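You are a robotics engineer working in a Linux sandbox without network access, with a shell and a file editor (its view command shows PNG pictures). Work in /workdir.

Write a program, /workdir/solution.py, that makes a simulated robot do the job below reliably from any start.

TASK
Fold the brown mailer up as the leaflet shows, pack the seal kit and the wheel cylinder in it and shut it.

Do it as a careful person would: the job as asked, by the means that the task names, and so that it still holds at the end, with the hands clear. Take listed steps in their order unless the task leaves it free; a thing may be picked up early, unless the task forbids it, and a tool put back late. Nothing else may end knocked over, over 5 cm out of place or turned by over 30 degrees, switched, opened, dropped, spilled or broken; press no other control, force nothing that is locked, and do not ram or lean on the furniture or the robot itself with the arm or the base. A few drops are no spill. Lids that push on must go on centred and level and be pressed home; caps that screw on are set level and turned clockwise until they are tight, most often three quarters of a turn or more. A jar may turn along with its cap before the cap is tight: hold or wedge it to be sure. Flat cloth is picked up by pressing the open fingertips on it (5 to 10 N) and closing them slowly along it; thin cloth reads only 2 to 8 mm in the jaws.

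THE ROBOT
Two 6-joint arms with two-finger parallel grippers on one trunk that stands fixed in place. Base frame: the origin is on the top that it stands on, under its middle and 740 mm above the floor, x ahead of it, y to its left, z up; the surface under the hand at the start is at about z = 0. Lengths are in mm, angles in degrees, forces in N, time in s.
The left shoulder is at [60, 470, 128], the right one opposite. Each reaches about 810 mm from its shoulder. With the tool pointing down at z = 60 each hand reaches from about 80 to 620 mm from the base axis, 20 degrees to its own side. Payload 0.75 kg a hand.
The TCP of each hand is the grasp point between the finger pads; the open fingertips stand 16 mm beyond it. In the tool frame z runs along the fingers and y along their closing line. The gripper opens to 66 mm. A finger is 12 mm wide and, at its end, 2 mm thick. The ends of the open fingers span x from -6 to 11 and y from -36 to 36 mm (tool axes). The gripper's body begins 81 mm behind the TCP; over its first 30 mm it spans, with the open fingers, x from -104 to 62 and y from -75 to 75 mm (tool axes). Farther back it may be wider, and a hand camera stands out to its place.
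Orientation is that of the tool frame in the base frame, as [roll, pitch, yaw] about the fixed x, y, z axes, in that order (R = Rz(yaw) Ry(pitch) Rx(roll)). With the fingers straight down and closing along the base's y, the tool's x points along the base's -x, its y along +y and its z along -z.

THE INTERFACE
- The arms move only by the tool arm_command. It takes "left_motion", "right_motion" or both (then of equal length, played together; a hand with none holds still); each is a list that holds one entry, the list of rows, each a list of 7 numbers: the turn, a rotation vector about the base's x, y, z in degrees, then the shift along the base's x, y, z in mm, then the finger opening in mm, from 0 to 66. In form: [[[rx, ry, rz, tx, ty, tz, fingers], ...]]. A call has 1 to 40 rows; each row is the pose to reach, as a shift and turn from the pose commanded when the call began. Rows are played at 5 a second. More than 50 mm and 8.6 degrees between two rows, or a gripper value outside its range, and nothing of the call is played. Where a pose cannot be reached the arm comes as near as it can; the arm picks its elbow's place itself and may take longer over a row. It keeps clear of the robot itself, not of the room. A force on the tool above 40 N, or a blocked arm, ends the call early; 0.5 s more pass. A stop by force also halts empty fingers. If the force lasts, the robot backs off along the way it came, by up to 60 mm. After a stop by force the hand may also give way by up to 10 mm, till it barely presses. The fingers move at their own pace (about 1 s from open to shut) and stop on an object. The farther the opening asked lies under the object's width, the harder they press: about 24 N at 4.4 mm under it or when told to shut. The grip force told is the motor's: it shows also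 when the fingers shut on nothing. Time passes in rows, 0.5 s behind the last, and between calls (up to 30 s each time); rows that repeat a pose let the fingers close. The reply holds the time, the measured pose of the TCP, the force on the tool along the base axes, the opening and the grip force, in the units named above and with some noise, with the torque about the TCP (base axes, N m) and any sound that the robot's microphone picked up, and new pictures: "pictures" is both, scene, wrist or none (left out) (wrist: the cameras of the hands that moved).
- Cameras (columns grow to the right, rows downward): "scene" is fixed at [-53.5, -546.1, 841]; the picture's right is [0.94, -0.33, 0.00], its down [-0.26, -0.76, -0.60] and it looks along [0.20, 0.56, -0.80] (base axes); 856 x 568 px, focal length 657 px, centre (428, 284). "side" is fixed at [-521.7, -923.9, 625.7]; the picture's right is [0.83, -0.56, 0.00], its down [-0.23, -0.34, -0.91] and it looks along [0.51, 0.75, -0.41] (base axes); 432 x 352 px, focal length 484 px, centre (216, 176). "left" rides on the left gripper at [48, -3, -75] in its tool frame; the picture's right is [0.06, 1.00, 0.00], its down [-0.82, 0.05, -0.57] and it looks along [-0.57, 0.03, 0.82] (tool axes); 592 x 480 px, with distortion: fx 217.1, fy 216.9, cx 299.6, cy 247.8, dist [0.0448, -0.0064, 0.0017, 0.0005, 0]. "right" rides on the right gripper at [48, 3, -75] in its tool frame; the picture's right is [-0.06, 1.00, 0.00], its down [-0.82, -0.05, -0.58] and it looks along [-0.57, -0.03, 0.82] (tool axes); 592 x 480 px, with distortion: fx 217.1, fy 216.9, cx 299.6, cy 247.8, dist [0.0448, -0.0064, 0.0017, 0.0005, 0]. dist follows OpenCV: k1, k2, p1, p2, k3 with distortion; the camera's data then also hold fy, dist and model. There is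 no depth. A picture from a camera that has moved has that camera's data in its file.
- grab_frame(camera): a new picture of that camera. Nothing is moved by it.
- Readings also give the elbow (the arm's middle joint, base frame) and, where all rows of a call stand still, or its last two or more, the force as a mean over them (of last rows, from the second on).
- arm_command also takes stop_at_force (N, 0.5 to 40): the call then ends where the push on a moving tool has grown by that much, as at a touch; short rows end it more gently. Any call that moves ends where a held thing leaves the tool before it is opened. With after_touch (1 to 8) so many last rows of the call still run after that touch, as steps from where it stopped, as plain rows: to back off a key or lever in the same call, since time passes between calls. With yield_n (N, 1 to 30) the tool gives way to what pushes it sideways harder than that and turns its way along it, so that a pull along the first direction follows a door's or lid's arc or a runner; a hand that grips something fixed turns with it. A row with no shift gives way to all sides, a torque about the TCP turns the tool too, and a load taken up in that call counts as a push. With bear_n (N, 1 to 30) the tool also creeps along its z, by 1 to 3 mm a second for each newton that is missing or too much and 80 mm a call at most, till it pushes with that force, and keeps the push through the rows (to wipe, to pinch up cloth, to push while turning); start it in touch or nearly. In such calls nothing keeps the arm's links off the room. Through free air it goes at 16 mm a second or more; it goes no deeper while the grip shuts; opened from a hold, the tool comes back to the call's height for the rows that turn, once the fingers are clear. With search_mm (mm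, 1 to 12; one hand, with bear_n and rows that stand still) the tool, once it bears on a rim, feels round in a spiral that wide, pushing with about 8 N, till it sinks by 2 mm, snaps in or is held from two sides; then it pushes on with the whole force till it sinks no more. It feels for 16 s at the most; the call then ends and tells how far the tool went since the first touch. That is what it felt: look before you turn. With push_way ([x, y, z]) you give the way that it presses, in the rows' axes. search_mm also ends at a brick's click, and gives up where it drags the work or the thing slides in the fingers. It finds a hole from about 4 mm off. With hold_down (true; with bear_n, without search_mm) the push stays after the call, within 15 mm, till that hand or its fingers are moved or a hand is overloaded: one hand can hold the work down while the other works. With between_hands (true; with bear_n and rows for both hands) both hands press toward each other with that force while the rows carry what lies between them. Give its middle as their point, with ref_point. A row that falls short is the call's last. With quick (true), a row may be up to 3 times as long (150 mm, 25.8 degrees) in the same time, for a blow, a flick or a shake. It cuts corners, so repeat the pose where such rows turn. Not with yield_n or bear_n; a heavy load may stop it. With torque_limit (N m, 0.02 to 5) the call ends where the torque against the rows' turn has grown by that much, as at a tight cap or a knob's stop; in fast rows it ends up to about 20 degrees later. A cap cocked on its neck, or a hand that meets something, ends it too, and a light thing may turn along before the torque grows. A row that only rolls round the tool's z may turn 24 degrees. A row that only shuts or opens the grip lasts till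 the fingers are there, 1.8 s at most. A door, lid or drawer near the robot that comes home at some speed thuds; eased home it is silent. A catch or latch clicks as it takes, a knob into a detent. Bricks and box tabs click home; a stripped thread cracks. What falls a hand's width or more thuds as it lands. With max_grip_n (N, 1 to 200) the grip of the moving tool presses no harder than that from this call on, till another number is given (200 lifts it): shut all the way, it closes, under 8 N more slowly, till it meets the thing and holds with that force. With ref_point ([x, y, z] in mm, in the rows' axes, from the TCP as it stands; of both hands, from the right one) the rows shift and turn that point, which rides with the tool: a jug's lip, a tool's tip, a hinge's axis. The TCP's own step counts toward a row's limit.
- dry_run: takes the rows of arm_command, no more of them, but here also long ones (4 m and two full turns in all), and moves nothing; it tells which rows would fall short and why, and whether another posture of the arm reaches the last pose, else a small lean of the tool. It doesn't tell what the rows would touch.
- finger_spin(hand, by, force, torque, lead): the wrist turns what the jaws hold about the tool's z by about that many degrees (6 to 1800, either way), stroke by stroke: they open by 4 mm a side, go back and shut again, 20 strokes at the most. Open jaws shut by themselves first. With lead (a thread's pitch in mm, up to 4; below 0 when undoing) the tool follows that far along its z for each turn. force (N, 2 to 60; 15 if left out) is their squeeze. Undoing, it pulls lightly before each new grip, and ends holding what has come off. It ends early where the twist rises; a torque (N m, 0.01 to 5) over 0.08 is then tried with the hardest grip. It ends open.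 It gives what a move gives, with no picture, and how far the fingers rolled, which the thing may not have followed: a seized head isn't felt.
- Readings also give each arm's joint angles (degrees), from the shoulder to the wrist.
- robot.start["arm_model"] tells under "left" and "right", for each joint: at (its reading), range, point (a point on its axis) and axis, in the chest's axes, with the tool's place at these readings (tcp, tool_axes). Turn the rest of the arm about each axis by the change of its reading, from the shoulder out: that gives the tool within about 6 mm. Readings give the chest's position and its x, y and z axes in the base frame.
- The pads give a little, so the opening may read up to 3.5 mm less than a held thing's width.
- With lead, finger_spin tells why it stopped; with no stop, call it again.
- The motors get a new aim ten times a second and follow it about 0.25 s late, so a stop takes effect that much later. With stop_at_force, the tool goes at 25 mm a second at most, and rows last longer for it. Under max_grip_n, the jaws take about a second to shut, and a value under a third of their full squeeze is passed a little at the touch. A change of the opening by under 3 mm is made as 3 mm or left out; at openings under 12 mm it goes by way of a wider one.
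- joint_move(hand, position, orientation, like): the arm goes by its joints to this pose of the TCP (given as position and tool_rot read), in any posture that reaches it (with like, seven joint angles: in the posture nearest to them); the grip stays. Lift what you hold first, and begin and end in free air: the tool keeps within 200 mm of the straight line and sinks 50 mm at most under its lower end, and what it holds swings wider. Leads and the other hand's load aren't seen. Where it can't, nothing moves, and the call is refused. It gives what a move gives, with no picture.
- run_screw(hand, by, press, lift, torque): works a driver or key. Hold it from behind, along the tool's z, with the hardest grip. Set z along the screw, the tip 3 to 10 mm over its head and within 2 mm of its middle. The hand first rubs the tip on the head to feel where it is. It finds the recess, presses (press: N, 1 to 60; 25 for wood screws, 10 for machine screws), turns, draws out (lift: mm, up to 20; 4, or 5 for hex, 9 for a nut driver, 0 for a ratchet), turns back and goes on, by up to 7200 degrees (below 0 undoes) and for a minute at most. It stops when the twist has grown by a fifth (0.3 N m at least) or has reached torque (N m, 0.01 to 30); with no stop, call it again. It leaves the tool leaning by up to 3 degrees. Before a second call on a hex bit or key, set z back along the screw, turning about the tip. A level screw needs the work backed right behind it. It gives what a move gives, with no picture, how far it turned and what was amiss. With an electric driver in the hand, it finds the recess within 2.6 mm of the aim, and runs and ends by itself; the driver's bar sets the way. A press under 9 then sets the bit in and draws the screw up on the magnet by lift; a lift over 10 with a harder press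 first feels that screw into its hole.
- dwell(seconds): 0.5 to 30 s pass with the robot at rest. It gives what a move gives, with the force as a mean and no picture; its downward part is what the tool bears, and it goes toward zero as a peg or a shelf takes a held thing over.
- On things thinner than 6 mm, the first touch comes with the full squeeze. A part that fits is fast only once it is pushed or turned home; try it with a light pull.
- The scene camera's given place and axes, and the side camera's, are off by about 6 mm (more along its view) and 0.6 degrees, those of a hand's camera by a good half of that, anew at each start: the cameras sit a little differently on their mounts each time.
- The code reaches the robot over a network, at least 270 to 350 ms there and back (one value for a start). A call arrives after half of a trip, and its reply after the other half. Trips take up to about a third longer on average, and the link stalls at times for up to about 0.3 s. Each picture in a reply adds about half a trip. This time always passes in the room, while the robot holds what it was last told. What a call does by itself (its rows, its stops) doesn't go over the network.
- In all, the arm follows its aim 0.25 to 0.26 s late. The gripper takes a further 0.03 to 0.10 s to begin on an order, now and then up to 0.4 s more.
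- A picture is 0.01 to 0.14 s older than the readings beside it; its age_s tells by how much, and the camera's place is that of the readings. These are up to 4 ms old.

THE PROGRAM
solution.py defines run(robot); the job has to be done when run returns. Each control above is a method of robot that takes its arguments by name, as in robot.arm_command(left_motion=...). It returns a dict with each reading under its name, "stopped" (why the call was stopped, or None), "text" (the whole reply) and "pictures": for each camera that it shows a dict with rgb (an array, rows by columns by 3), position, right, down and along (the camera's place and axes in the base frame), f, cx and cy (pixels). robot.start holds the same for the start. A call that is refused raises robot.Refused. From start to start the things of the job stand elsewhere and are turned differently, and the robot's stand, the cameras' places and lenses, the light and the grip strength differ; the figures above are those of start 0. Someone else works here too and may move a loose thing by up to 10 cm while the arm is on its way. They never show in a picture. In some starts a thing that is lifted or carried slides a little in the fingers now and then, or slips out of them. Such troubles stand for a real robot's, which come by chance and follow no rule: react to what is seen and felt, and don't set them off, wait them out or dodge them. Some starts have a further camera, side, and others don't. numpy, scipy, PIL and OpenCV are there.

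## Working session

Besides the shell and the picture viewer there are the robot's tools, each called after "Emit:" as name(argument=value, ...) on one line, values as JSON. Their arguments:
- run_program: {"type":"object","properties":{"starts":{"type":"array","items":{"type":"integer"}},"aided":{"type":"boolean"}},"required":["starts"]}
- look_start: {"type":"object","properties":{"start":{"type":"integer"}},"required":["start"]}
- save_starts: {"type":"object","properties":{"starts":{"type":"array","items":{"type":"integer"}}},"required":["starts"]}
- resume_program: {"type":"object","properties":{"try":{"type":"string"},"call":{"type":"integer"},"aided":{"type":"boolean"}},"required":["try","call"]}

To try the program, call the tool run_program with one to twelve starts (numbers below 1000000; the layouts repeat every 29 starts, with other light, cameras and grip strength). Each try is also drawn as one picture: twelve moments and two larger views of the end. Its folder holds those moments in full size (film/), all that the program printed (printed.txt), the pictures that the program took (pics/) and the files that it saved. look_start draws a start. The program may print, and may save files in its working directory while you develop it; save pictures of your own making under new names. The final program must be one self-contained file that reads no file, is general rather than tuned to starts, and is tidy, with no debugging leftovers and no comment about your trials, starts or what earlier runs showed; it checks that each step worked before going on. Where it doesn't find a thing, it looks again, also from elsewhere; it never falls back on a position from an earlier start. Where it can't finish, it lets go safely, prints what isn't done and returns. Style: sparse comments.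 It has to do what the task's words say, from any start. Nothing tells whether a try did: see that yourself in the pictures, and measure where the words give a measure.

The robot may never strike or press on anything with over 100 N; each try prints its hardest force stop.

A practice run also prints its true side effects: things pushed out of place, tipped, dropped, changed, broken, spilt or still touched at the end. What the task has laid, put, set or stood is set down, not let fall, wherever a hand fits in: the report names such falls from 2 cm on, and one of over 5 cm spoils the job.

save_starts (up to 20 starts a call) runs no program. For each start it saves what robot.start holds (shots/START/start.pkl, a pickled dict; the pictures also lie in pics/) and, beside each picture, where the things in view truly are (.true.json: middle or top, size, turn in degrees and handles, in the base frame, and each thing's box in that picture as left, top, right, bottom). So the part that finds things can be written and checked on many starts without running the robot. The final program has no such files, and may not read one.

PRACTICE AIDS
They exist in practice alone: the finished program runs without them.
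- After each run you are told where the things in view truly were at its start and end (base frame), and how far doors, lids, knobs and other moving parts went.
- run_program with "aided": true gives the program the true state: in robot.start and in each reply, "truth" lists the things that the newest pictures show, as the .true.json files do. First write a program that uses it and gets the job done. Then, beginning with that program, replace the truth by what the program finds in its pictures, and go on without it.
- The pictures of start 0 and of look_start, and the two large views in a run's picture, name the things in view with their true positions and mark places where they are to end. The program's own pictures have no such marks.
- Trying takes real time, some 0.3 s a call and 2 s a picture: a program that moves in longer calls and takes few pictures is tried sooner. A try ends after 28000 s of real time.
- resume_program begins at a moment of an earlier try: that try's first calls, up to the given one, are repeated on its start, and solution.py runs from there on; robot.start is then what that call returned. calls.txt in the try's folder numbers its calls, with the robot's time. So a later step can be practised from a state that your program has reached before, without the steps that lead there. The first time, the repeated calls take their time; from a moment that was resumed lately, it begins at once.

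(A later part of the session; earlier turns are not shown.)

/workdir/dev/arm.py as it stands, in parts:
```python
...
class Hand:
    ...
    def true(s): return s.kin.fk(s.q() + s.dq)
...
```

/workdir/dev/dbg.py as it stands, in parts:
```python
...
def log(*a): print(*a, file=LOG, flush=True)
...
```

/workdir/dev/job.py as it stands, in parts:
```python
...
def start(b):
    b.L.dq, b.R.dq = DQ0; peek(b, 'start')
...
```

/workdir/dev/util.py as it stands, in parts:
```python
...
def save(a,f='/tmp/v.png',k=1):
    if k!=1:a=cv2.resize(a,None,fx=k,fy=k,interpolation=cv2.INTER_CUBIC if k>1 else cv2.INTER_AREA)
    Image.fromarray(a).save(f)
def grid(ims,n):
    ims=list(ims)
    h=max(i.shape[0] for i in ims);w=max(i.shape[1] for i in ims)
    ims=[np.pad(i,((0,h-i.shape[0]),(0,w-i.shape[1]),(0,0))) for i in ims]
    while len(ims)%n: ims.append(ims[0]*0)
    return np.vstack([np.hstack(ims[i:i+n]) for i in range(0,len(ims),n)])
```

```bash
cd /workdir; cat mock.py; cat dev/chk.py; cat b.sh rs.py a.sh v.py; cat dev/cal4.py; cat dev/util.py
```

```text
#!/usr/bin/env python3
"""mock.py START [draw az el tag...]: run solution.py on ideal kinematics; reports reach and clearances per call"""
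import sys,os,pickle,json,glob,numpy as np
sys.path.insert(0,'/workdir/dev');import util
s=int(sys.argv[1]);os.makedirs('/tmp/mock',exist_ok=True);os.chdir('/tmp/mock');ARG=sys.argv[2:]
exec(compile(open('/workdir/solution.py').read(),'solution.py','exec'));exec(open('/workdir/dev/chk.py').read())
st=pickle.load(open(f'/workdir/shots/{s}/start.pkl','rb'))
TT=[{t['name']:t for f in glob.glob(f'/workdir/shots/{k}/pics/*.true.json') for t in json.load(open(f))['things']} for k in range(29)];T=TT[s]
ROOM=[(c,I3) for t in ([T] if os.environ.get('OWN') else TT[:22]+TT[23:]) for c in([leaflet(t['box leaflet'])] if 'box leaflet' in t else [])+goods(t)]
IMS=[]
class M:
    class Refused(Exception):pass
    def __init__(s):
        s.start=dict(st,truth=list(T.values()));s.s={k:v for k,v in s.start.items() if k not in('pictures','text')};s.worst={};s.first=True
        s.k={h:Kin(st['arm_model'][h],A(0,0,128)) for h in('left','right')};s.q={h:s.k[h].q0 for h in s.k};s.hist={h:[] for h in s.k};s.w={h:66 for h in s.k}
    def place(s,old):
        s.first=False
        for h in s.k: s.k[h]=Kin(old['arm_model'][h],A(0,0,128));s.q[h]=s.k[h].ik(*old[h]['cmd'],old[h]['aim'])[0];s.w[h]=old[h]['grip'];s.qa=None
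        s.s=s.bot.last=old['last']
    def parts(s):
        return {h:hand_parts(s.k[h],s.q[h]-H.lead(s.q[h])+H.dq,s.w[h]) for h,H in(('left',s.bot.L),('right',s.bot.R))}
    def note(s,k,d):
        if d[0]<s.worst.get(k,(99,))[0]: s.worst[k]=d
    def check(s,moved):
        P=s.parts();s.note('hh',near(P['left'],P['right']))
        import inspect
        if any(f.function=='travel' for f in inspect.stack(0)):
            for h in moved: s.note(h[0]+'way',near(P[h],box_parts(s.bot.box)))
        for h in moved:
            X=[x for x in P[h] if x[0].name!='tip'];s.note(h[0]+'wp',(abs(s.q[h][4])-10,'',''));s.note(h[0]+'fix',near(P[h],[(c,I3) for c in FIX+ARMBASE]));s.note(h[0]+'low',lowest([x for x in X if x[0].name!='finger']));s.note(h[0]+'room',near(X[2:],ROOM,25))
    def expect(s,b,tag,e):
        m=b.box
        if s.first: t=T['brown mailer'];m.p,m.yaw=A(*t['centre'][:2],0),t['yaw']+90;s.first=False
        if 'pose' in e: x,y,m.yaw=e.pop('pose');m.p=A(x,y,0)
        m.angle.update(e);P=s.parts();B=box_parts(m)
        for h in P: s.note(h[0]+'box',near([x for x in P[h] if x[0].name!='tip'],[x for x in B if x[0].name!='base']))
        print(tag,*([s.q[h][3:].round() for h in s.q] if os.environ.get('Q') else []),' '.join('%s:%.0f(%s/%s)'%(k,*d) for k,d in s.worst.items() if d[0]<(25 if k=='hh' or 'fix' in k else 1 if d[1]=='finger' else 12)));s.worst={}
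        if ARG and any(a in tag for a in ARG[3:]):
            for az in ARG[1].split(','):
                im=draw([((235,190,130),B),((120,150,255),P['left']),((120,230,140),P['right']),((200,200,200),[(c,I3) for c in FIX])],m.yaw+float(az),float(ARG[2]),m.at(20,0,80),520);cv2.putText(im,tag,(3,14),0,.5,(255,0,0));IMS.append(im)
    def arm_command(s,**a):
        hs=[h for h in s.k if h+'_motion' in a];P0={h:s.k[h].fk(s.q[h]) for h in hs};PP=dict(P0)
        for i in range(len(a[hs[0]+'_motion'][0])):
            big=0
            for h in hs:
                r=a[h+'_motion'][0][i];p,R=P0[h][0]+r[3:6],rotv(r[:3])@P0[h][1];pp,RR=PP[h];PP[h]=p,R;big+=np.linalg.norm(p-pp)+np.linalg.norm(logr(R@RR.T))
                assert np.linalg.norm(p-pp)<50 and np.linalg.norm(logr(R@RR.T))<8.6,('row too long',h,p-pp,logr(R@RR.T))
                s.q[h],e=s.k[h].ik(p,R,s.q[h]);s.hist[h].append(s.q[h]);s.w[h]=59 if r[6]==45 else r[6]
            if big>3: s.check(hs)
        s.s=dict(s.s,stopped=None)
        for h in hs:
            q=np.zeros(7);q[JOINTS]=qa=s.q[h]-getattr(s.bot,h[0].upper()).lead(s.q[h]);p,R=s.k[h].fk(qa)
            s.s.update({h+'_position':p,h+'_tool_rot':Rot.from_matrix(R).as_euler('xyz',degrees=True),h+'_joint angles':q,h+'_gripper_width':s.w[h]})
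        return s.s
    def dwell(s,**a): return s.s
    def joint_move(s,hand,position,orientation):
        s.q[hand]=s.k[hand].ik(A(*position),rpy(orientation),s.q[hand])[0];return s.arm_command(**{hand+"_motion":[[[0,0,0,0,0,0,s.w[hand]]]]})
    def grab_frame(s,camera): return dict(truth=s.start['truth'],pictures={})
m=M()
try: run(m);print('mock ok')
except Exception as e:
    import traceback;tb=traceback.extract_tb(e.__traceback__);L=open('/workdir/solution.py').read().split('\n');print('FAIL',repr(e),[(t.name,t.lineno,L[t.lineno-1].strip()[:90] if 'solution' in t.filename else '') for t in tb[3:6]])
for h,v in m.hist.items():
    if len(v)>1:print(h,np.min(v,0).round(),np.max(v,0).round(),'maxstep',np.abs(np.diff(v,axis=0)).max(0).round())
if IMS: util.save(util.grid(IMS,min(4,len(IMS))))
"""clearance model (dev only)"""
from scipy.spatial import ConvexHull
import itertools
def boxv(x,y,z): return np.array(list(itertools.product(x,y,z)),float)
class Cvx:
    def __init__(s,name,V,step=7):
        s.name,s.V=name,np.array(V,float);H=ConvexHull(s.V);s.tri=H.simplices;s.triN=H.equations[:,:3]
        s.eq=np.unique(H.equations.round(4),axis=0);E={tuple(sorted(e)) for t in H.simplices for e in itertools.combinations(t,2)}
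        s.P=np.vstack([np.linspace(s.V[a],s.V[b],2+int(np.linalg.norm(s.V[a]-s.V[b])/step)) for a,b in E]);s.c=s.V.mean(0);s.r=np.linalg.norm(s.V-s.c,axis=1).max()
def dist(a,Ta,b,Tb,far=40):
    R=Tb[0].T@Ta[0];t=Tb[0].T@(Ta[1]-Tb[1])
    if np.linalg.norm(R@a.c+t-b.c)-a.r-b.r>far: return far
    return min(((a.P@R.T+t)@b.eq[:,:3].T+b.eq[:,3]).max(1).min(),(((b.P-t)@R)@a.eq[:,:3].T+a.eq[:,3]).max(1).min(),far)
def fing(sg,lo): 
    L=[((-3,7),(0,2),16),((-9,12),(1.2,9),0)] if lo else [((-9,12),(1.2,9),0),((-22,22),(3.6,27),-36),((-28,28),(5,32),-53),((-28,28),(5,32),-75)]
    return Cvx('tip' if lo else 'finger',np.vstack([boxv(x,[sg*k for k in y],[z]) for x,y,z in L]),4)
FING={(sg,lo):fing(sg,lo) for sg in(1,-1) for lo in(0,1)}
BODY=[Cvx('rail',boxv((-33,25),(-75,75),(-105,-75))),Cvx('cam',boxv((25,62),(-9,9),(-95,-72))),Cvx('block',boxv((-115,-55),(-22,22),(-148,-92))),
      Cvx('bracket',boxv((-60,-30),(-20,20),(-150,-115))),Cvx('body',boxv((-33,33),(-33,33),(-225,-105)))]
FORE=Cvx('forearm',boxv((-28,28),(-28,28),(0,300)),15)
ring=lambda r,c:[(c[0]+r*np.cos(a),c[1]+r*np.sin(a),c[2]) for a in np.arange(8)*np.pi/4]
FIX=[Cvx('polefoot',ring(50,(0,0,4))+ring(45,(0,0,60))+ring(30,(-5,0,100))),Cvx('pole',ring(22,(-5,0,90))+ring(22,(-100,0,650)),15)]
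ARMBASE=[Cvx('armbase',ring(105,(60,y,4))+ring(65,(60,y,90))) for y in(470,-470)]
PAN={k:Cvx(k,[(u,v,z) for u,v in p[3] for z in(0,3)],5) for k,p in PANELS.items()}
I3=(np.eye(3),np.zeros(3))
def hand_parts(kin,q,w):
    p,R,_,pt=kin.fk(q,True)
    out=[(c,(R,p+R[:,1]*k[0]*w/2)) for k,c in FING.items()]+[(c,(R,p)) for c in BODY]
    return out+[(FORE,(frame(pt[2]-pt[4],[0,0,1]),pt[4]))]
def box_parts(m): return [(PAN[k],T) for k,T in m.frames().items()]
def near(X,Y,far=40): return min(((dist(a,Ta,b,Tb,far),a.name,b.name) for a,Ta in X for b,Tb in Y),default=(far,'',''))
def lowest(X): return min(((c.V@T[0].T+T[1])[:,2].min(),c.name,'table') for c,T in X)
def leaflet(t):
    R=Rz(t['yaw']+90);return Cvx('leaflet',[R@A(u,v,z)+A(*t['centre'][:2],0) for v in(-210,210) for u,z in((-96,0),(96,0),(50,265),(60,265))],15)
def goods(T):
    a,b=A(*T['seal kit']['centre']),A(*T['wheel cylinder']['centre']);d=a-b;R=Rz(np.degrees(np.arctan2(d[1],d[0])));c=A(*(a+b)[:2]/2,0)
    return [Cvx('board',boxv((-95,95),(-80,80),(0,12))@R.T+c,15),Cvx('goods',boxv((-72,72),(-44,44),(12,39))@R.T+c,15)]
def draw(parts,az,el,ctr,size=380,W=380):
    f=Rz(az)@A(np.cos(np.radians(el)),0,-np.sin(np.radians(el)));r=Rz(az)@A(0,-1,0);d=np.cross(f,r)
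    im=np.full((W*4//5,W,3),255,np.uint8);zb=np.full(im.shape[:2],1e9,np.float32);Y,X=np.mgrid[:im.shape[0],:W]
    for col,L in parts:
        for c,T in L:
            V=(c.V@T[0].T+T[1]-ctr)@np.c_[r,d,f];V[:,:2]=V[:,:2]*W/size+(W/2,W*.4)
            for t,n in zip(c.tri,c.triN@T[0].T):
                if n@f>-1e-3: continue
                m=np.zeros(im.shape[:2],np.uint8);cv2.fillConvexPoly(m,np.int32(V[t,:2]*8),1,shift=3)
                k=np.linalg.lstsq(np.c_[V[t,:2],np.ones(3)],V[t,2],rcond=None)[0];z=np.clip(k[0]*X+k[1]*Y+k[2],V[t,2].min(),V[t,2].max())
                m=(m>0)&(z<zb);zb[m]=z[m];im[m]=np.array(col)*(.6+.4*abs(n@unit([.35,.55,.75])))
    return im
#!/bin/bash
cd /workdir; cat dev/geo.py dev/box.py dev/arm.py dev/dbg.py "$@" > solution.py; python3 -m py_compile solution.py
#!/usr/bin/env python3
"""rs.py RUNNO STEP: arm a resume from the state saved after STEP (no args: disarm)"""
import sys,os,glob,pickle,shutil
if len(sys.argv)<2:
    if os.path.exists('/workdir/resume.pkl'): os.remove('/workdir/resume.pkl')
else:
    d=glob.glob('/workdir/runs/%03d*'%int(sys.argv[1]))[0];shutil.copy(f'{d}/state_{sys.argv[2]}.pkl','/workdir/resume.pkl')
    print('try',os.path.basename(d),'call',pickle.load(open('/workdir/resume.pkl','rb'))['n'])
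#!/bin/bash
# short form of the newest log: events, and the angles that changed
./l.sh | grep -E " t [0-9]|==|>>|FAIL|${1:-zzzz}" | python3 -c "
import sys,re
A={};P=None
for l in sys.stdin:
    l=l.rstrip();k=re.match(r'(\d+ \S+) t [\d.]+ (\(.*?\)|None) ?(.*)',l)
    if not k: print(l.replace('; the commanded pose is now the measured one','').replace('(the readings are from after the stop)','')[:150]);continue
    n=dict(x.split('=') for x in k[3].split());p=re.findall(r'-?\d+(?=\.0)|\d+(?=\)$)',k[2]);p=','.join(p[:2]+p[3:])
    print(k[1],'('+p+')' if p!=P else '',' '.join(a+'='+v for a,v in n.items() if abs(int(v)-A.get(a,0))>1));P=p
    A.update({a:int(v) for a,v in n.items() if abs(int(v)-A.get(a,0))>1})
"
#!/usr/bin/env python3
"""v.py [run] pattern... : montage of saved pkl pictures of a run (default newest)"""
import sys,os; sys.path.insert(0,'/workdir/dev')
from util import *
a=sys.argv[1:]
runs=sorted(glob.glob('/workdir/runs/*'),key=os.path.getmtime)
run=runs[-1]
if a and a[0].startswith('@'): run=sorted(glob.glob('/workdir/runs/'+a.pop(0)[1:]+'*'))[0]
W=420;n=3
while a and a[0][:2] in('w=','n='):
    k=a.pop(0)
    if k[0]=='w':W=int(k[2:])
    else:n=int(k[2:])
fs=[f for p in a for f in sorted(glob.glob(f'{run}/[0-9]*{p}*.pkl'))]
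ims=[]
for f in fs:
    r,last=pickle.load(open(f,'rb'))
    for k,c in r['pictures'].items():
        im=c['rgb']
        if k in('scene','side'):
            m=[t for t in r.get('truth') or [] if t['name']=='brown mailer']
            ctr=np.array(m[0]['centre'] if m else [200,100,0.])+[20,0,50]
            q=proj(c,[ctr])[0];s=230*c['f']/np.linalg.norm(ctr-c['position'])
            M=np.array([[W/2/s,0,W/2-q[0]*W/2/s],[0,W/2/s,W*.405-q[1]*W/2/s]])
            im=cv2.warpAffine(im,M,(W,int(W*.81)),flags=cv2.INTER_CUBIC)
        else: im=cv2.resize(im[::-1,::-1],(W,int(W*.81)),interpolation=cv2.INTER_AREA)
        im=np.ascontiguousarray(im);cv2.putText(im,os.path.basename(f)[:-4],(3,14),0,.5,(255,0,0),1);ims.append(im)
save(grid(ims,min(n,len(ims))))
import sys; sys.path.insert(0,'/workdir/dev')
from util import pickle,glob
for f in('geo','box','arm'): exec(open(f'/workdir/dev/{f}.py').read())
np.set_printoptions(precision=2,suppress=True,linewidth=200)
out=pickle.load(open('dev/cal1.pkl','rb'))
BX={'004_start0':((159,145),11),'004_start18':((162,111),-3),'004_start21':((164,188),0)}
for run in BX:
    st=pickle.load(open(f'shots/{run[9:]}/start.pkl','rb'));D=[]
    for h in ('left','right'):
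        kin=Kin(st['arm_model'][h],A(0,0,128));qp=None
        for i in range(16):
            Rw,pw,inf,last,Rc,pc=out[run,h,i];q=A(*last[h+'_joint angles'])[JOINTS];p,R,J,pt=kin.fk(q,True);J3=J[:3]
            q=q+J3.T@np.linalg.solve(J3@J3.T+np.eye(3)*.3,A(*last[h+'_position'])-p);p,R,J,pt=kin.fk(q,True)
            tau=-(J[:3].T@A(0,0,-1.))/1.0;ax=J[3:].T;c=p-R[:,2]*110+R[:,0]*-10;g=np.array([np.cross(c-pt[j],A(0,0,-1))@ax[j] for j in range(6)])/100
            if inf['good']>90 and qp is not None: D.append(dict(h=h,kin=kin,q=q,Rw=Rw,pw=pw,Rm=R.T@Rc,pm=R.T@(pc-p),H=inf['H'],dir=np.sign(q-qp),g=g))
            qp=q
    for model in('dq','dq+dir','dq+g','dq+sg','dq+g+sg'):
        def f(x,full=False):
            r=[];T=[]
            for d in D:
                y=x[3:].reshape(2,-1)[int(d['h']=='right')];dq=y[:6]+y[12:18]*d['dir']*('dir' in model)+y[18:24]*d['g']*('+g' in model)+y[24:30]*np.tanh(d['g']*20)*('sg' in model)
                p,R=d['kin'].fk(d['q']+dq);Rc,pc=R@rotv(y[9:12])@d['Rm'],p+R@(d['pm']+y[6:9]);c=A(*BX[run][0],0)
                Rw,pw=Rz(x[2])@d['Rw'],Rz(x[2])@(d['pw']-c)+c+A(*x[:2],0);tip=p+R@TIP
                e=pw+Rw@Rc.T@(tip-pc)-tip;r+=[e/1.,logr(Rw@Rc.T)/.3];T.append(np.r_[e,logr(Rw@Rc.T)])
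            Y=x[3:].reshape(2,-1)
            return np.array(T) if full else np.r_[np.concatenate(r),(Y/np.r_[[3]*6,[3]*3,[.4]*3,[1]*18]).ravel(),x[:3]/20]
        s=least_squares(f,np.zeros(63),loss='soft_l1');T=f(s.x,True);Y=s.x[3:].reshape(2,-1)
        print(run,model,len(D),'rms',np.sqrt((T**2).mean(0)),'blank',s.x[:3])
        if model in('dq','dq+g+sg'):
            for y in Y: print('     ',y[:6],y[6:9],y[9:12],*([y[18:24],y[24:]] if model!='dq' else []))
import pickle, numpy as np, cv2, json, glob
from PIL import Image
from scipy.spatial.transform import Rotation as Rot
np.set_printoptions(precision=1, suppress=True, linewidth=200)
def camK(c):
    K=np.array([[c['f'],0,c['cx']],[0,c.get('fy',c['f']),c['cy']],[0,0,1.]]);return K,np.array(c.get('dist',[0]*5),float)
def camRt(c):
    R=np.array([c['right'],c['down'],c['along']],float);U,_,V=np.linalg.svd(R);return U@V,np.array(c['position'],float)
def proj(c,P,R=None,p=None):
    K,d=camK(c)
    if R is None:R,p=camRt(c)
    return cv2.projectPoints(((np.asarray(P,float)-p)@R.T).reshape(-1,1,3),np.zeros(3),np.zeros(3),K,d)[0].reshape(-1,2)
def save(a,f='/tmp/v.png',k=1):
    if k!=1:a=cv2.resize(a,None,fx=k,fy=k,interpolation=cv2.INTER_CUBIC if k>1 else cv2.INTER_AREA)
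    Image.fromarray(a).save(f)
def grid(ims,n):
    ims=list(ims)
    h=max(i.shape[0] for i in ims);w=max(i.shape[1] for i in ims)
    ims=[np.pad(i,((0,h-i.shape[0]),(0,w-i.shape[1]),(0,0))) for i in ims]
    while len(ims)%n: ims.append(ims[0]*0)
    return np.vstack([np.hstack(ims[i:i+n]) for i in range(0,len(ims),n)])
```

```bash
cd /workdir; ls runs/075_start0 | head -70 | tr '\n' ' '; echo; ls runs/074*/ | tr '\n' ' ' | cut -c1-1500; python3 - <<'E'
import sys; sys.path.insert(0,'dev')
from util import *
ims=[]
for s in range(0,29):
    st=pickle.load(open(f'shots/{s}/start.pkl','rb'));ims.append(cv2.resize(st['pictures']['scene']['rgb'],(300,200),interpolation=cv2.INTER_AREA))
save(grid(ims,6))
E
```

```text
001_start_scene.pkl 002_start_left.pkl 003_start_right.pkl 009_pressed_scene.pkl 010_pressed_left.pkl 011_pressed_right.pkl 013_moved_scene.pkl 014_moved_left.pkl 015_moved_right.pkl 017_moved_scene.pkl 018_moved_left.pkl 019_moved_right.pkl 023_shifted_scene.pkl 024_shifted_left.pkl 025_shifted_right.pkl 028_before_scene.pkl 029_before_left.pkl 030_before_right.pkl 042_flip_left.pkl 045_let_scene.pkl 046_let_left.pkl 047_let_right.pkl 049_before_scene.pkl 050_before_left.pkl 051_before_right.pkl 062_flip_left.pkl 065_let_scene.pkl 066_let_left.pkl 067_let_right.pkl 069_before_scene.pkl 070_before_left.pkl 071_before_right.pkl 083_let_scene.pkl 084_let_left.pkl 085_let_right.pkl 096_flip_left.pkl 099_let_scene.pkl 100_let_left.pkl 101_let_right.pkl calls.txt film film.png log.txt pics printed.txt solution.py state_flips.pkl state_start.pkl state_turn1.pkl 
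490_ready_scene.pkl 492_w15_right.pkl 494_w30_right.pkl 496_w45_right.pkl 498_w60_right.pkl 500_w75_right.pkl 502_w90_right.pkl 504_w90_right.pkl 506_w90_right.pkl 508_w104_right.pkl 510_w120_right.pkl 512_w138_right.pkl 514_w154_right.pkl 516_pinch_right.pkl 518_free_scene.pkl 528_astride_scene.pkl 531_wall_scene.pkl 534_ready_scene.pkl 536_w15_left.pkl 538_w30_left.pkl 540_w45_left.pkl 542_w60_left.pkl 544_w75_left.pkl 546_w90_left.pkl 548_w90_left.pkl 550_w90_left.pkl 552_w104_left.pkl 554_w120_left.pkl 556_w138_left.pkl 558_w154_left.pkl 560_pinch_left.pkl 562_free_scene.pkl 571_ready_scene.pkl 573_d14_left.pkl 575_d28_left.pkl 577_d45_left.pkl 579_d62_left.pkl 581_d80_left.pkl 583_d98_left.pkl 585_d115_left.pkl 587_d135_left.pkl 589_free_scene.pkl 593_ready_scene.pkl 595_t82_left.pkl 597_t100_left.pkl 599_t120_left.pkl 601_c6_left.pkl 603_c18_left.pkl 605_c30_left.pkl 607_c42_left.pkl 609_c52_left.pkl 611_c60_left.pkl 613_c67_left.pkl 615_p67_left.pkl 617_p68_left.pkl 619_p75_left.pkl 621_p82_left.pkl 623_p88_left.pkl 625_p92_left.pkl 627_p95_left.pkl 629_end_scene.pkl 631_end_scene.pkl calls.txt film film.png log.txt pics printed.txt solution.py state_close.pkl state_grip_wallR.pkl state_looseL.pkl state_looseR.pkl state_tuck.pkl state_tuck_down.pkl state_wingL.pkl state_wingR.pkl 
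```

View /tmp/v.png

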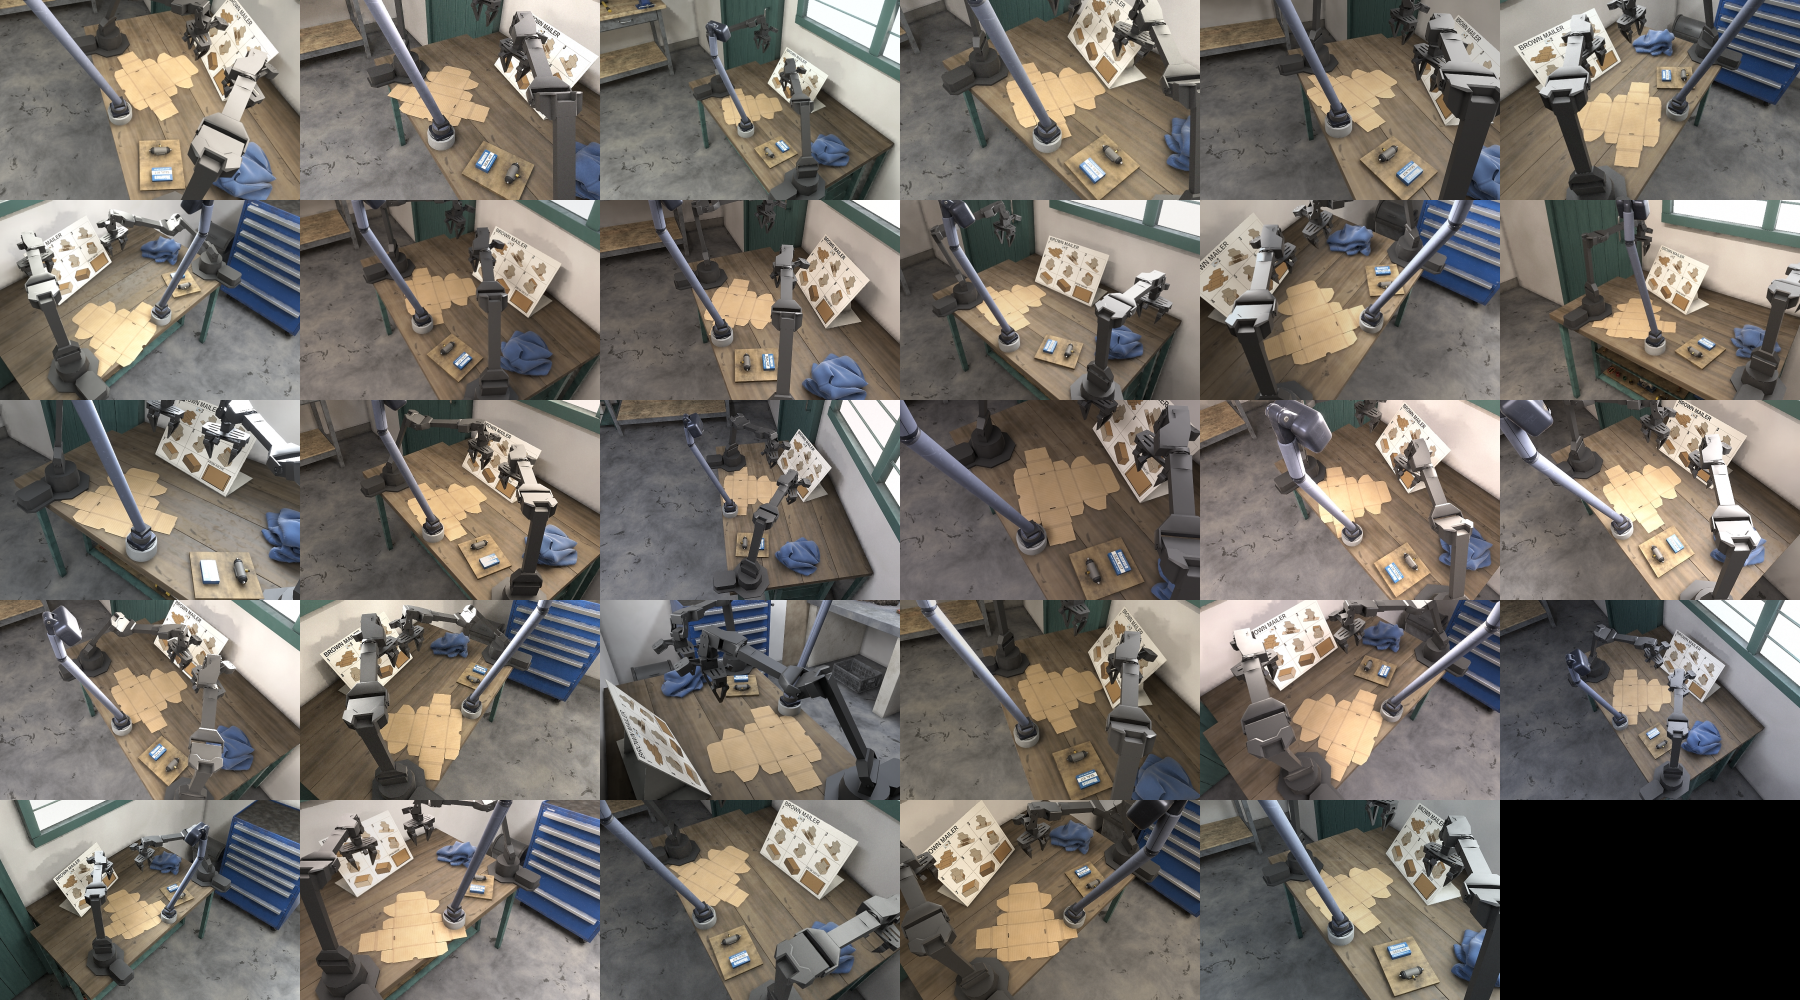

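```bash
cd /workdir; python3 - <<'E'
import sys; sys.path.insert(0,'dev')
from util import *
ims=[]
fs=['075_start0/010_pressed_left','075_start0/046_let_left','075_start0/047_let_right','074*/492_w15_right','074*/573_d14_left','074*/627_p95_left']
fs=[glob.glob('runs/'+f+'.pkl')[0] for f in fs]+sorted(glob.glob('runs/072*/*roll*left.pkl'))[:1]+sorted(glob.glob('runs/072*/*off*.pkl'))[:1]+sorted(glob.glob('runs/073*/*lifted*.pkl'))[:1]
for f in fs:
    r,l=pickle.load(open(f,'rb'));im=list(r['pictures'].values())[0]['rgb'];ims.append(cv2.resize(im,(592,480)));print(f)
save(grid(ims,3))
E
```

```text
runs/075_start0/010_pressed_left.pkl
runs/075_start0/046_let_left.pkl
runs/075_start0/047_let_right.pkl
runs/074_start0/492_w15_right.pkl
runs/074_start0/573_d14_left.pkl
runs/074_start0/627_p95_left.pkl
runs/072_start0/400_roll50_left.pkl
runs/072_start0/421_off_scene.pkl
runs/073_start0/439_lifted_right.pkl
```

View /tmp/v.png

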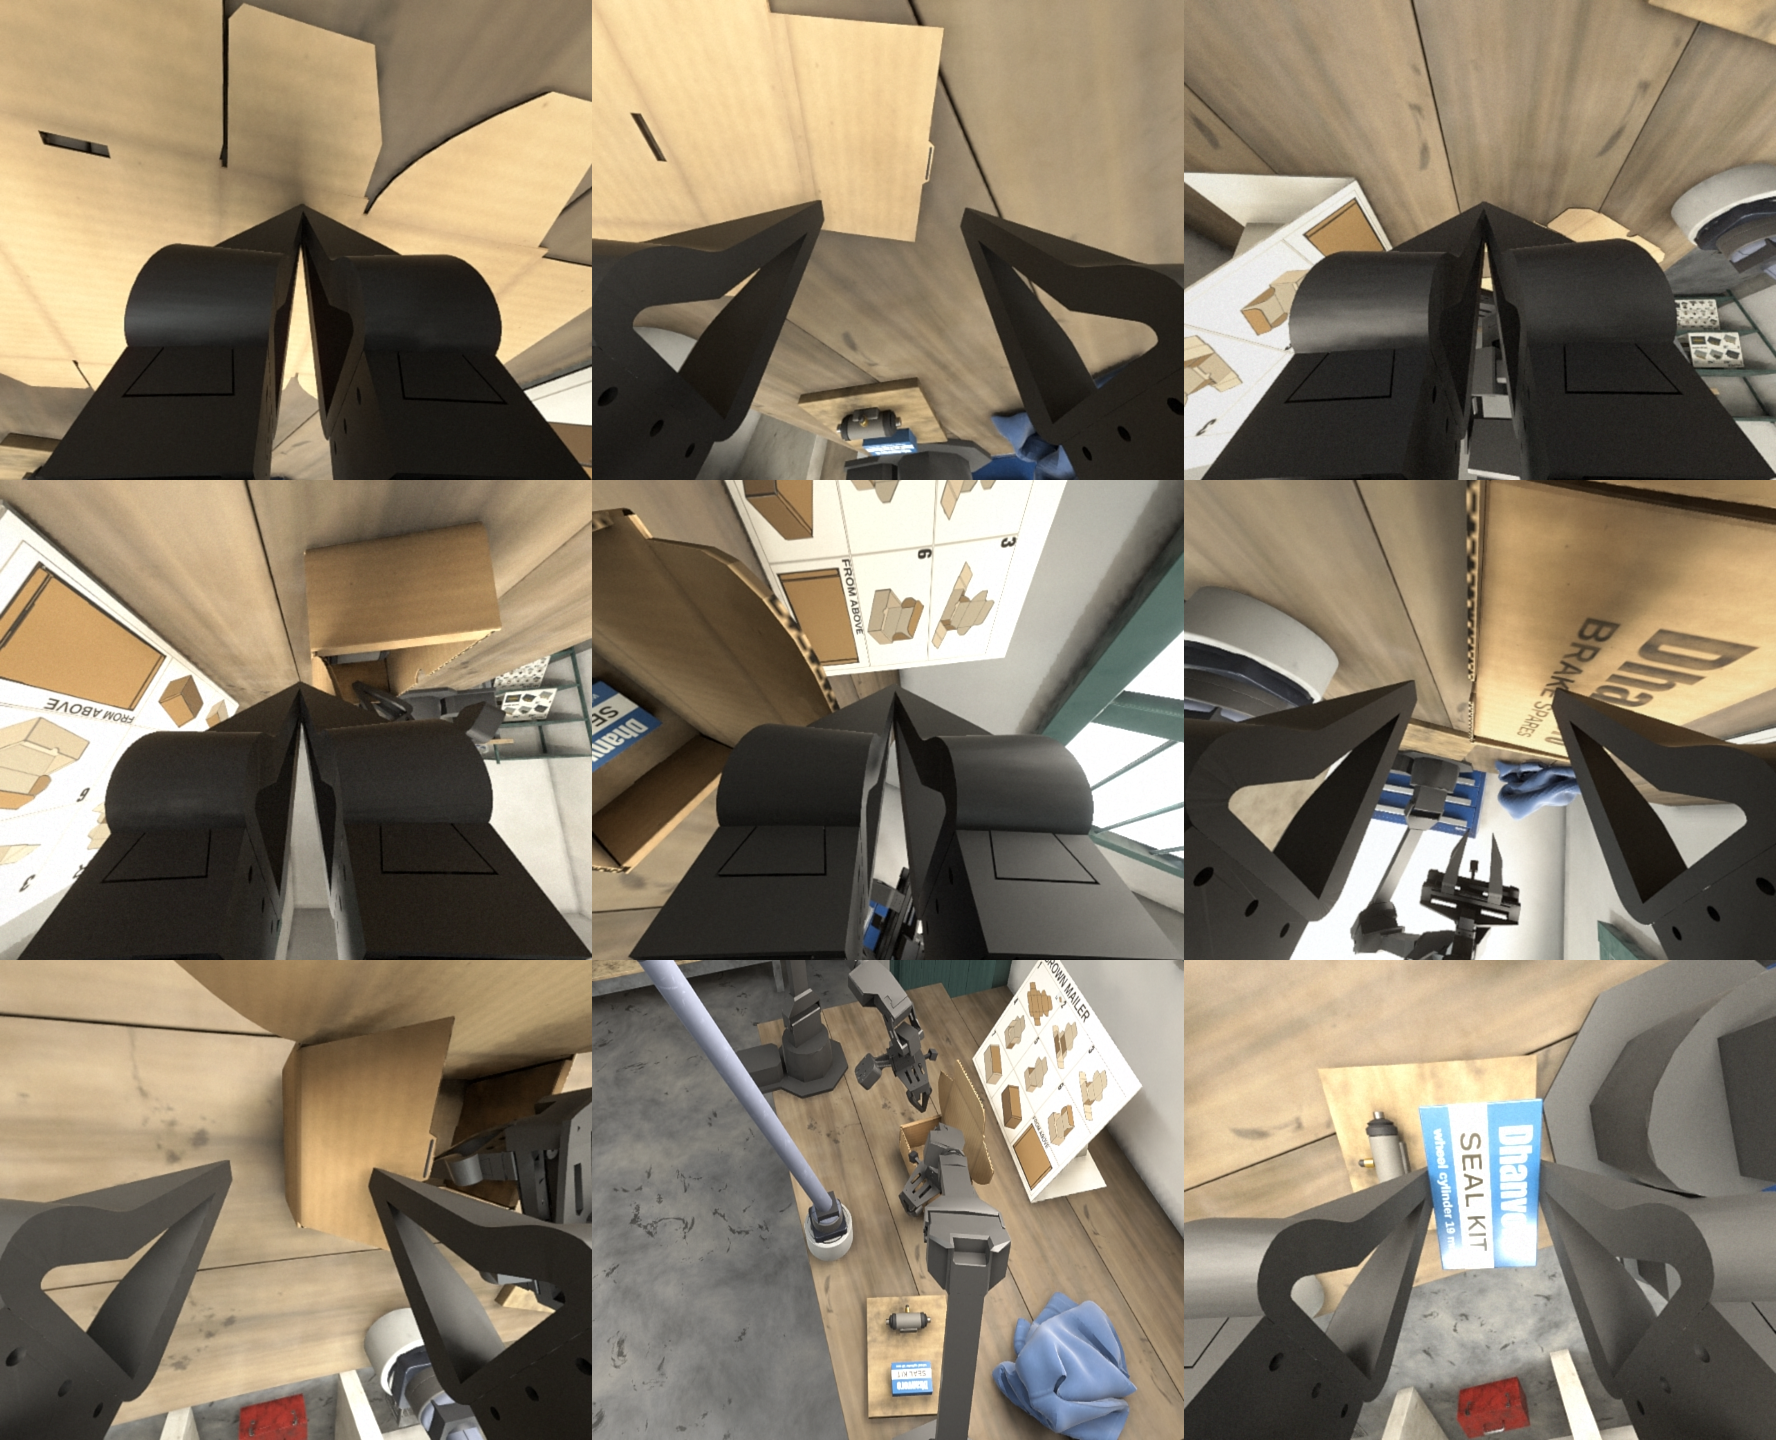

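```bash
cd /workdir; python3 - <<'E'
import sys; sys.path.insert(0,'dev')
from util import *
ims=[]
fs=['075_start0/010_pressed_left','075_start0/046_let_left','074*/492_w15_right','074*/627_p95_left','072_start0/400_roll50_left','072_start0/421_off_scene']
P=[list(pickle.load(open(glob.glob('runs/'+f+'.pkl')[0],'rb'))[0]['pictures'].values())[0] for f in fs]
print({k:v for k,v in P[0].items() if k!='rgb'})
for s,c in((2,'scene'),(6,'scene'),(14,'scene'),(16,'scene'),(20,'scene'),(5,'left'),(6,'left'),(14,'left'),(17,'left'),(20,'left')): P.append(pickle.load(open(f'shots/{s}/start.pkl','rb'))['pictures'][c])
for c in P:
    x=np.log(cv2.GaussianBlur(c['rgb'].astype(np.float32),(0,0),1)+8);a=x[...,0]-x[...,2]
    v=cv2.applyColorMap(np.uint8(np.clip(a/1.,0,1)*255),cv2.COLORMAP_TURBO)[...,::-1]
    ims.append(cv2.resize(v,(400,310),interpolation=cv2.INTER_AREA))
save(grid(ims,4))
E
```

```text
{'position': array([213. , 276.8,  95.1]), 'right': array([ 0.9,  0.5, -0. ]), 'down': array([ 0.4, -0.7,  0.6]), 'along': array([ 0.2, -0.5, -0.8]), 'f': 217.1, 'cx': 299.6, 'cy': 247.8, 'fy': 216.9, 'dist': array([ 0., -0.,  0.,  0.,  0.]), 'model': 'radial', 'age_s': 0.039}
```

View /tmp/v.png

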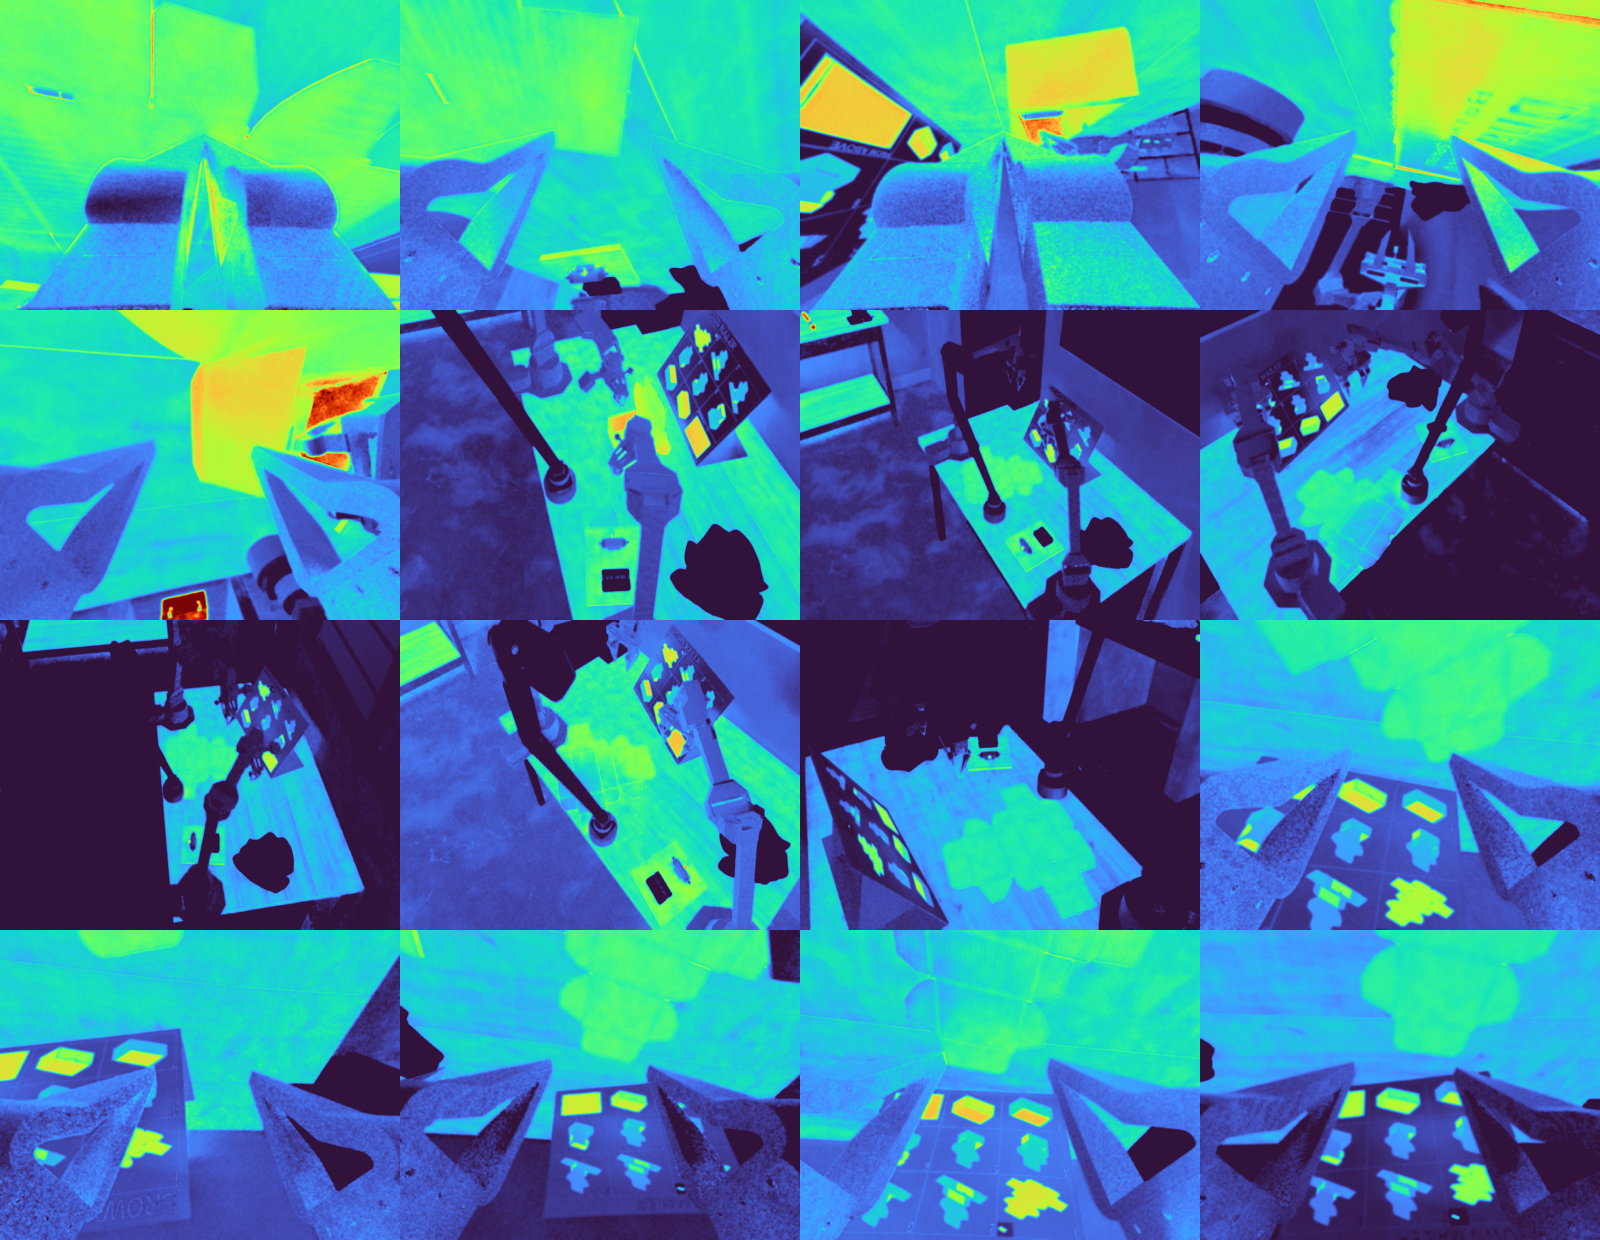

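```bash
cd /workdir; cp dev/geo.py dev/old/geo_v1.py; cp dev/box.py dev/old/box_v1.py; cp dev/job.py dev/old/job_075.py; cp dev/arm.py dev/old/arm_v1.py; cp dev/dbg.py dev/old/dbg_v1.py
python3 - <<'E'
import sys; sys.path.insert(0,'dev')
from util import *
np.set_printoptions(precision=4)
r,l=pickle.load(open('runs/075_start0/046_let_left.pkl','rb'));print({k:v for k,v in r['pictures']['left'].items() if k!='rgb'});print(r.keys());print(r['text'][:600])
print([t for t in r['truth'] if t['name'] in('brown mailer','brown mailer lid','seal kit','wheel cylinder')])
for s in range(29):
    st=pickle.load(open(f'shots/{s}/start.pkl','rb'));c=st['pictures']['scene'];T={t['name']:t for f in glob.glob(f'shots/{s}/pics/*.true.json') for t in json.load(open(f))['things']}
    print(s,np.round(c['position']),c['rgb'].shape[:2],round(c['f']),'dist' in c,T['brown mailer']['centre'][:2],T['brown mailer']['yaw']+90,np.round(st['left_position']),np.round(st['right_position']),np.round(st['arm_model']['left']['point'][0]),st['pictures']['left']['f'])
E
ls runs/004_start0 | head -8; cat runs/004_start0/calls.txt | head -5
```

```text
{'position': array([326.4,  62.5, 126.6]), 'right': array([ 0.8562, -0.5135, -0.0566]), 'down': array([-0.3809, -0.7015,  0.6024]), 'along': array([-0.3491, -0.4942, -0.7962]), 'f': 217.1, 'cx': 299.6, 'cy': 247.8, 'fy': 216.9, 'dist': array([ 0.0448, -0.0064,  0.0017,  0.0005,  0.    ]), 'model': 'radial', 'age_s': 0.027}
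dict_keys(['stopped', 'text', 'taken', 'truth', 'pictures'])
taken
[{'name': 'brown mailer', 'centre': [144.0, 159.0, 2.0], 'size': [176.0, 103.0, 3.0], 'yaw': -37.0, 'tilt': 0, 'foot_top_z': [0.0, 3.0]}, {'name': 'seal kit', 'centre': [77.0, -302.0, 20.0], 'size': [72.0, 46.0, 16.0], 'yaw': 164.0, 'tilt': 0, 'foot_top_z': [12.0, 28.0]}, {'name': 'wheel cylinder', 'centre': [104.0, -210.0, 25.0], 'size': [86.0, 42.0, 26.0], 'yaw': 164.0, 'tilt': 0, 'foot_top_z': [12.0, 38.0]}, {'name': 'brown mailer lid', 'centre': [244.0, 292.0, 2.0], 'moves': 'turns', 'axis': [0.8, -0.6, 0.0], 'pivot': [214.0, 252.0, 2.0], 'now': 0.0, 'shut_open': [90.0, 0.0]}]
0 [ -54. -546.  841.] (568, 856) 657 False [159.0, 145.0] 11.0 [346.  76. 207.] [ 368. -199.  208.] [ 60. 470. -48.] 217.1
1 [-258. -519.  712.] (568, 856) 695 False [83.0, 192.0] 39.0 [365. 286. 276.] [290.  -7. 205.] [ 60. 470. -48.] 217.1
2 [ -584. -1013.  1204.] (568, 856) 780 False [77.0, 198.0] -20.0 [320. 326. 320.] [290. -14. 206.] [ 60. 470. -48.] 217.1
3 [-364. -386.  771.] (568, 856) 744 False [122.0, 178.0] -23.0 [284. 212. 289.] [352. -40. 206.] [ 60. 470. -48.] 217.1
4 [-207. -588.  665.] (568, 856) 694 False [79.0, 165.0] 14.0 [362. 210. 207.] [ 272. -102.  207.] [ 60. 470. -48.] 217.1
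5 [-213.  544.  767.] (568, 856) 599 False [145.0, 133.0] 28.0 [331. 126. 207.] [279. -80. 255.] [ 60. 470. -48.] 217.1
6 [-575.  641. 1067.] (568, 856) 780 False [47.0, 202.0] 13.0 [406. 352. 241.] [353. -29. 205.] [ 60. 470. -48.] 217.1
7 [-312. -807. 1024.] (568, 856) 780 False [113.0, 189.0] -16.0 [348. 286. 250.] [288. -31. 236.] [ 60. 470. -48.] 217.1
8 [-177. -803.  964.] (568, 856) 780 False [110.0, 201.0] -34.0 [380. 412. 290.] [290.   2. 205.] [ 60. 470. -48.] 217.1
9 [-529. -785.  963.] (568, 856) 780 False [158.0, 263.0] -8.0 [306. 359. 314.] [ 396. -470.  205.] [ 60. 470. -48.] 217.1
10 [-208.  472.  882.] (568, 856) 678 False [161.0, 155.0] -32.0 [333. 121. 207.] [ 335. -114.  207.] [ 60. 470. -48.] 217.1
11 [-832. -567.  875.] (568, 856) 780 False [93.0, 199.0] 29.0 [400. 386. 274.] [ 396. -470.  205.] [ 60. 470. -48.] 217.1
12 [-442. -382.  705.] (568, 856) 780 False [88.0, 191.0] 16.0 [370. 196. 208.] [347. -71. 206.] [ 60. 470. -48.] 217.1
13 [-463. -711.  953.] (568, 856) 780 False [111.0, 133.0] -8.0 [342.  92. 207.] [ 319. -154.  208.] [ 60. 470. -48.] 217.1
14 [  -32. -1084.  1424.] (568, 856) 780 False [87.0, 186.0] -8.0 [266. 116. 287.] [ 338. -106.  207.] [ 60. 470. -48.] 217.1
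15 [-133. -351.  843.] (568, 856) 757 False [153.0, 151.0] -18.0 [372. 191. 208.] [342. -93. 239.] [ 60. 470. -48.] 217.1
16 [-262. -294.  914.] (568, 856) 574 False [91.0, 209.0] -29.0 [366. 322. 258.] [290. -14. 206.] [ 60. 470. -48.] 217.1
17 [-164. -404.  880.] (568, 856) 592 False [148.0, 127.0] -5.0 [316. 160. 234.] [ 331. -126.  228.] [ 60. 470. -48.] 217.1
18 [-250. -661. 1192.] (568, 856) 780 False [162.0, 111.0] -3.0 [351.  45. 206.] [ 271. -228.  322.] [ 60. 470. -48.] 217.1
19 [-237.  561.  838.] (568, 856) 590 False [83.0, 188.0] 26.0 [298. 192. 288.] [354. -23. 208.] [ 60. 470. -48.] 217.1
20 [554. 718. 684.] (568, 856) 715 False [141.0, 150.0] -8.0 [349.  62. 230.] [ 374. -187.  208.] [ 60. 470. -48.] 217.1
21 [-104. -477.  783.] (568, 856) 636 False [164.0, 188.0] 0.0 [282. 216. 313.] [350. -50. 206.] [ 60. 470. -48.] 217.1
22 [-205.  488.  858.] (568, 856) 592 False [73.0, 192.0] 21.0 [356. 364. 259.] [289. -27. 206.] [ 60. 470. -48.] 217.1
23 [-290. -796. 1543.] (568, 856) 780 False [163.0, 149.0] -32.0 [331. 128. 233.] [ 327. -136.  230.] [ 60. 470. -48.] 217.1
24 [-683.  870. 1360.] (568, 856) 780 False [145.0, 153.0] -13.0 [374. 188. 208.] [278. -81. 207.] [ 60. 470. -48.] 217.1
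25 [-442.  438.  752.] (568, 856) 618 False [61.0, 181.0] -33.0 [376. 185. 207.] [ 339. -105.  229.] [ 60. 470. -48.] 217.1
26 [-114. -592.  905.] (568, 856) 686 False [103.0, 206.0] 25.0 [277. 365. 299.] [ 396. -470.  205.] [ 60. 470. -48.] 217.1
27 [-254.  407.  938.] (568, 856) 637 False [97.0, 204.0] -37.0 [415. 397. 249.] [288. -35. 206.] [ 60. 470. -48.] 217.1
28 [-268. -464.  714.] (568, 856) 656 False [108.0, 179.0] 3.0 [304. 182. 298.] [ 335. -114.  208.] [ 60. 470. -48.] 217.1
calls.txt
film
film.png
left00.pkl
left01.pkl
left02.pkl
left03.pkl
left04.pkl
1 2.7 s arm_command
2 5.6 s arm_command
3 5.9 s grab_frame
4 9.3 s arm_command
5 9.7 s grab_frame
```

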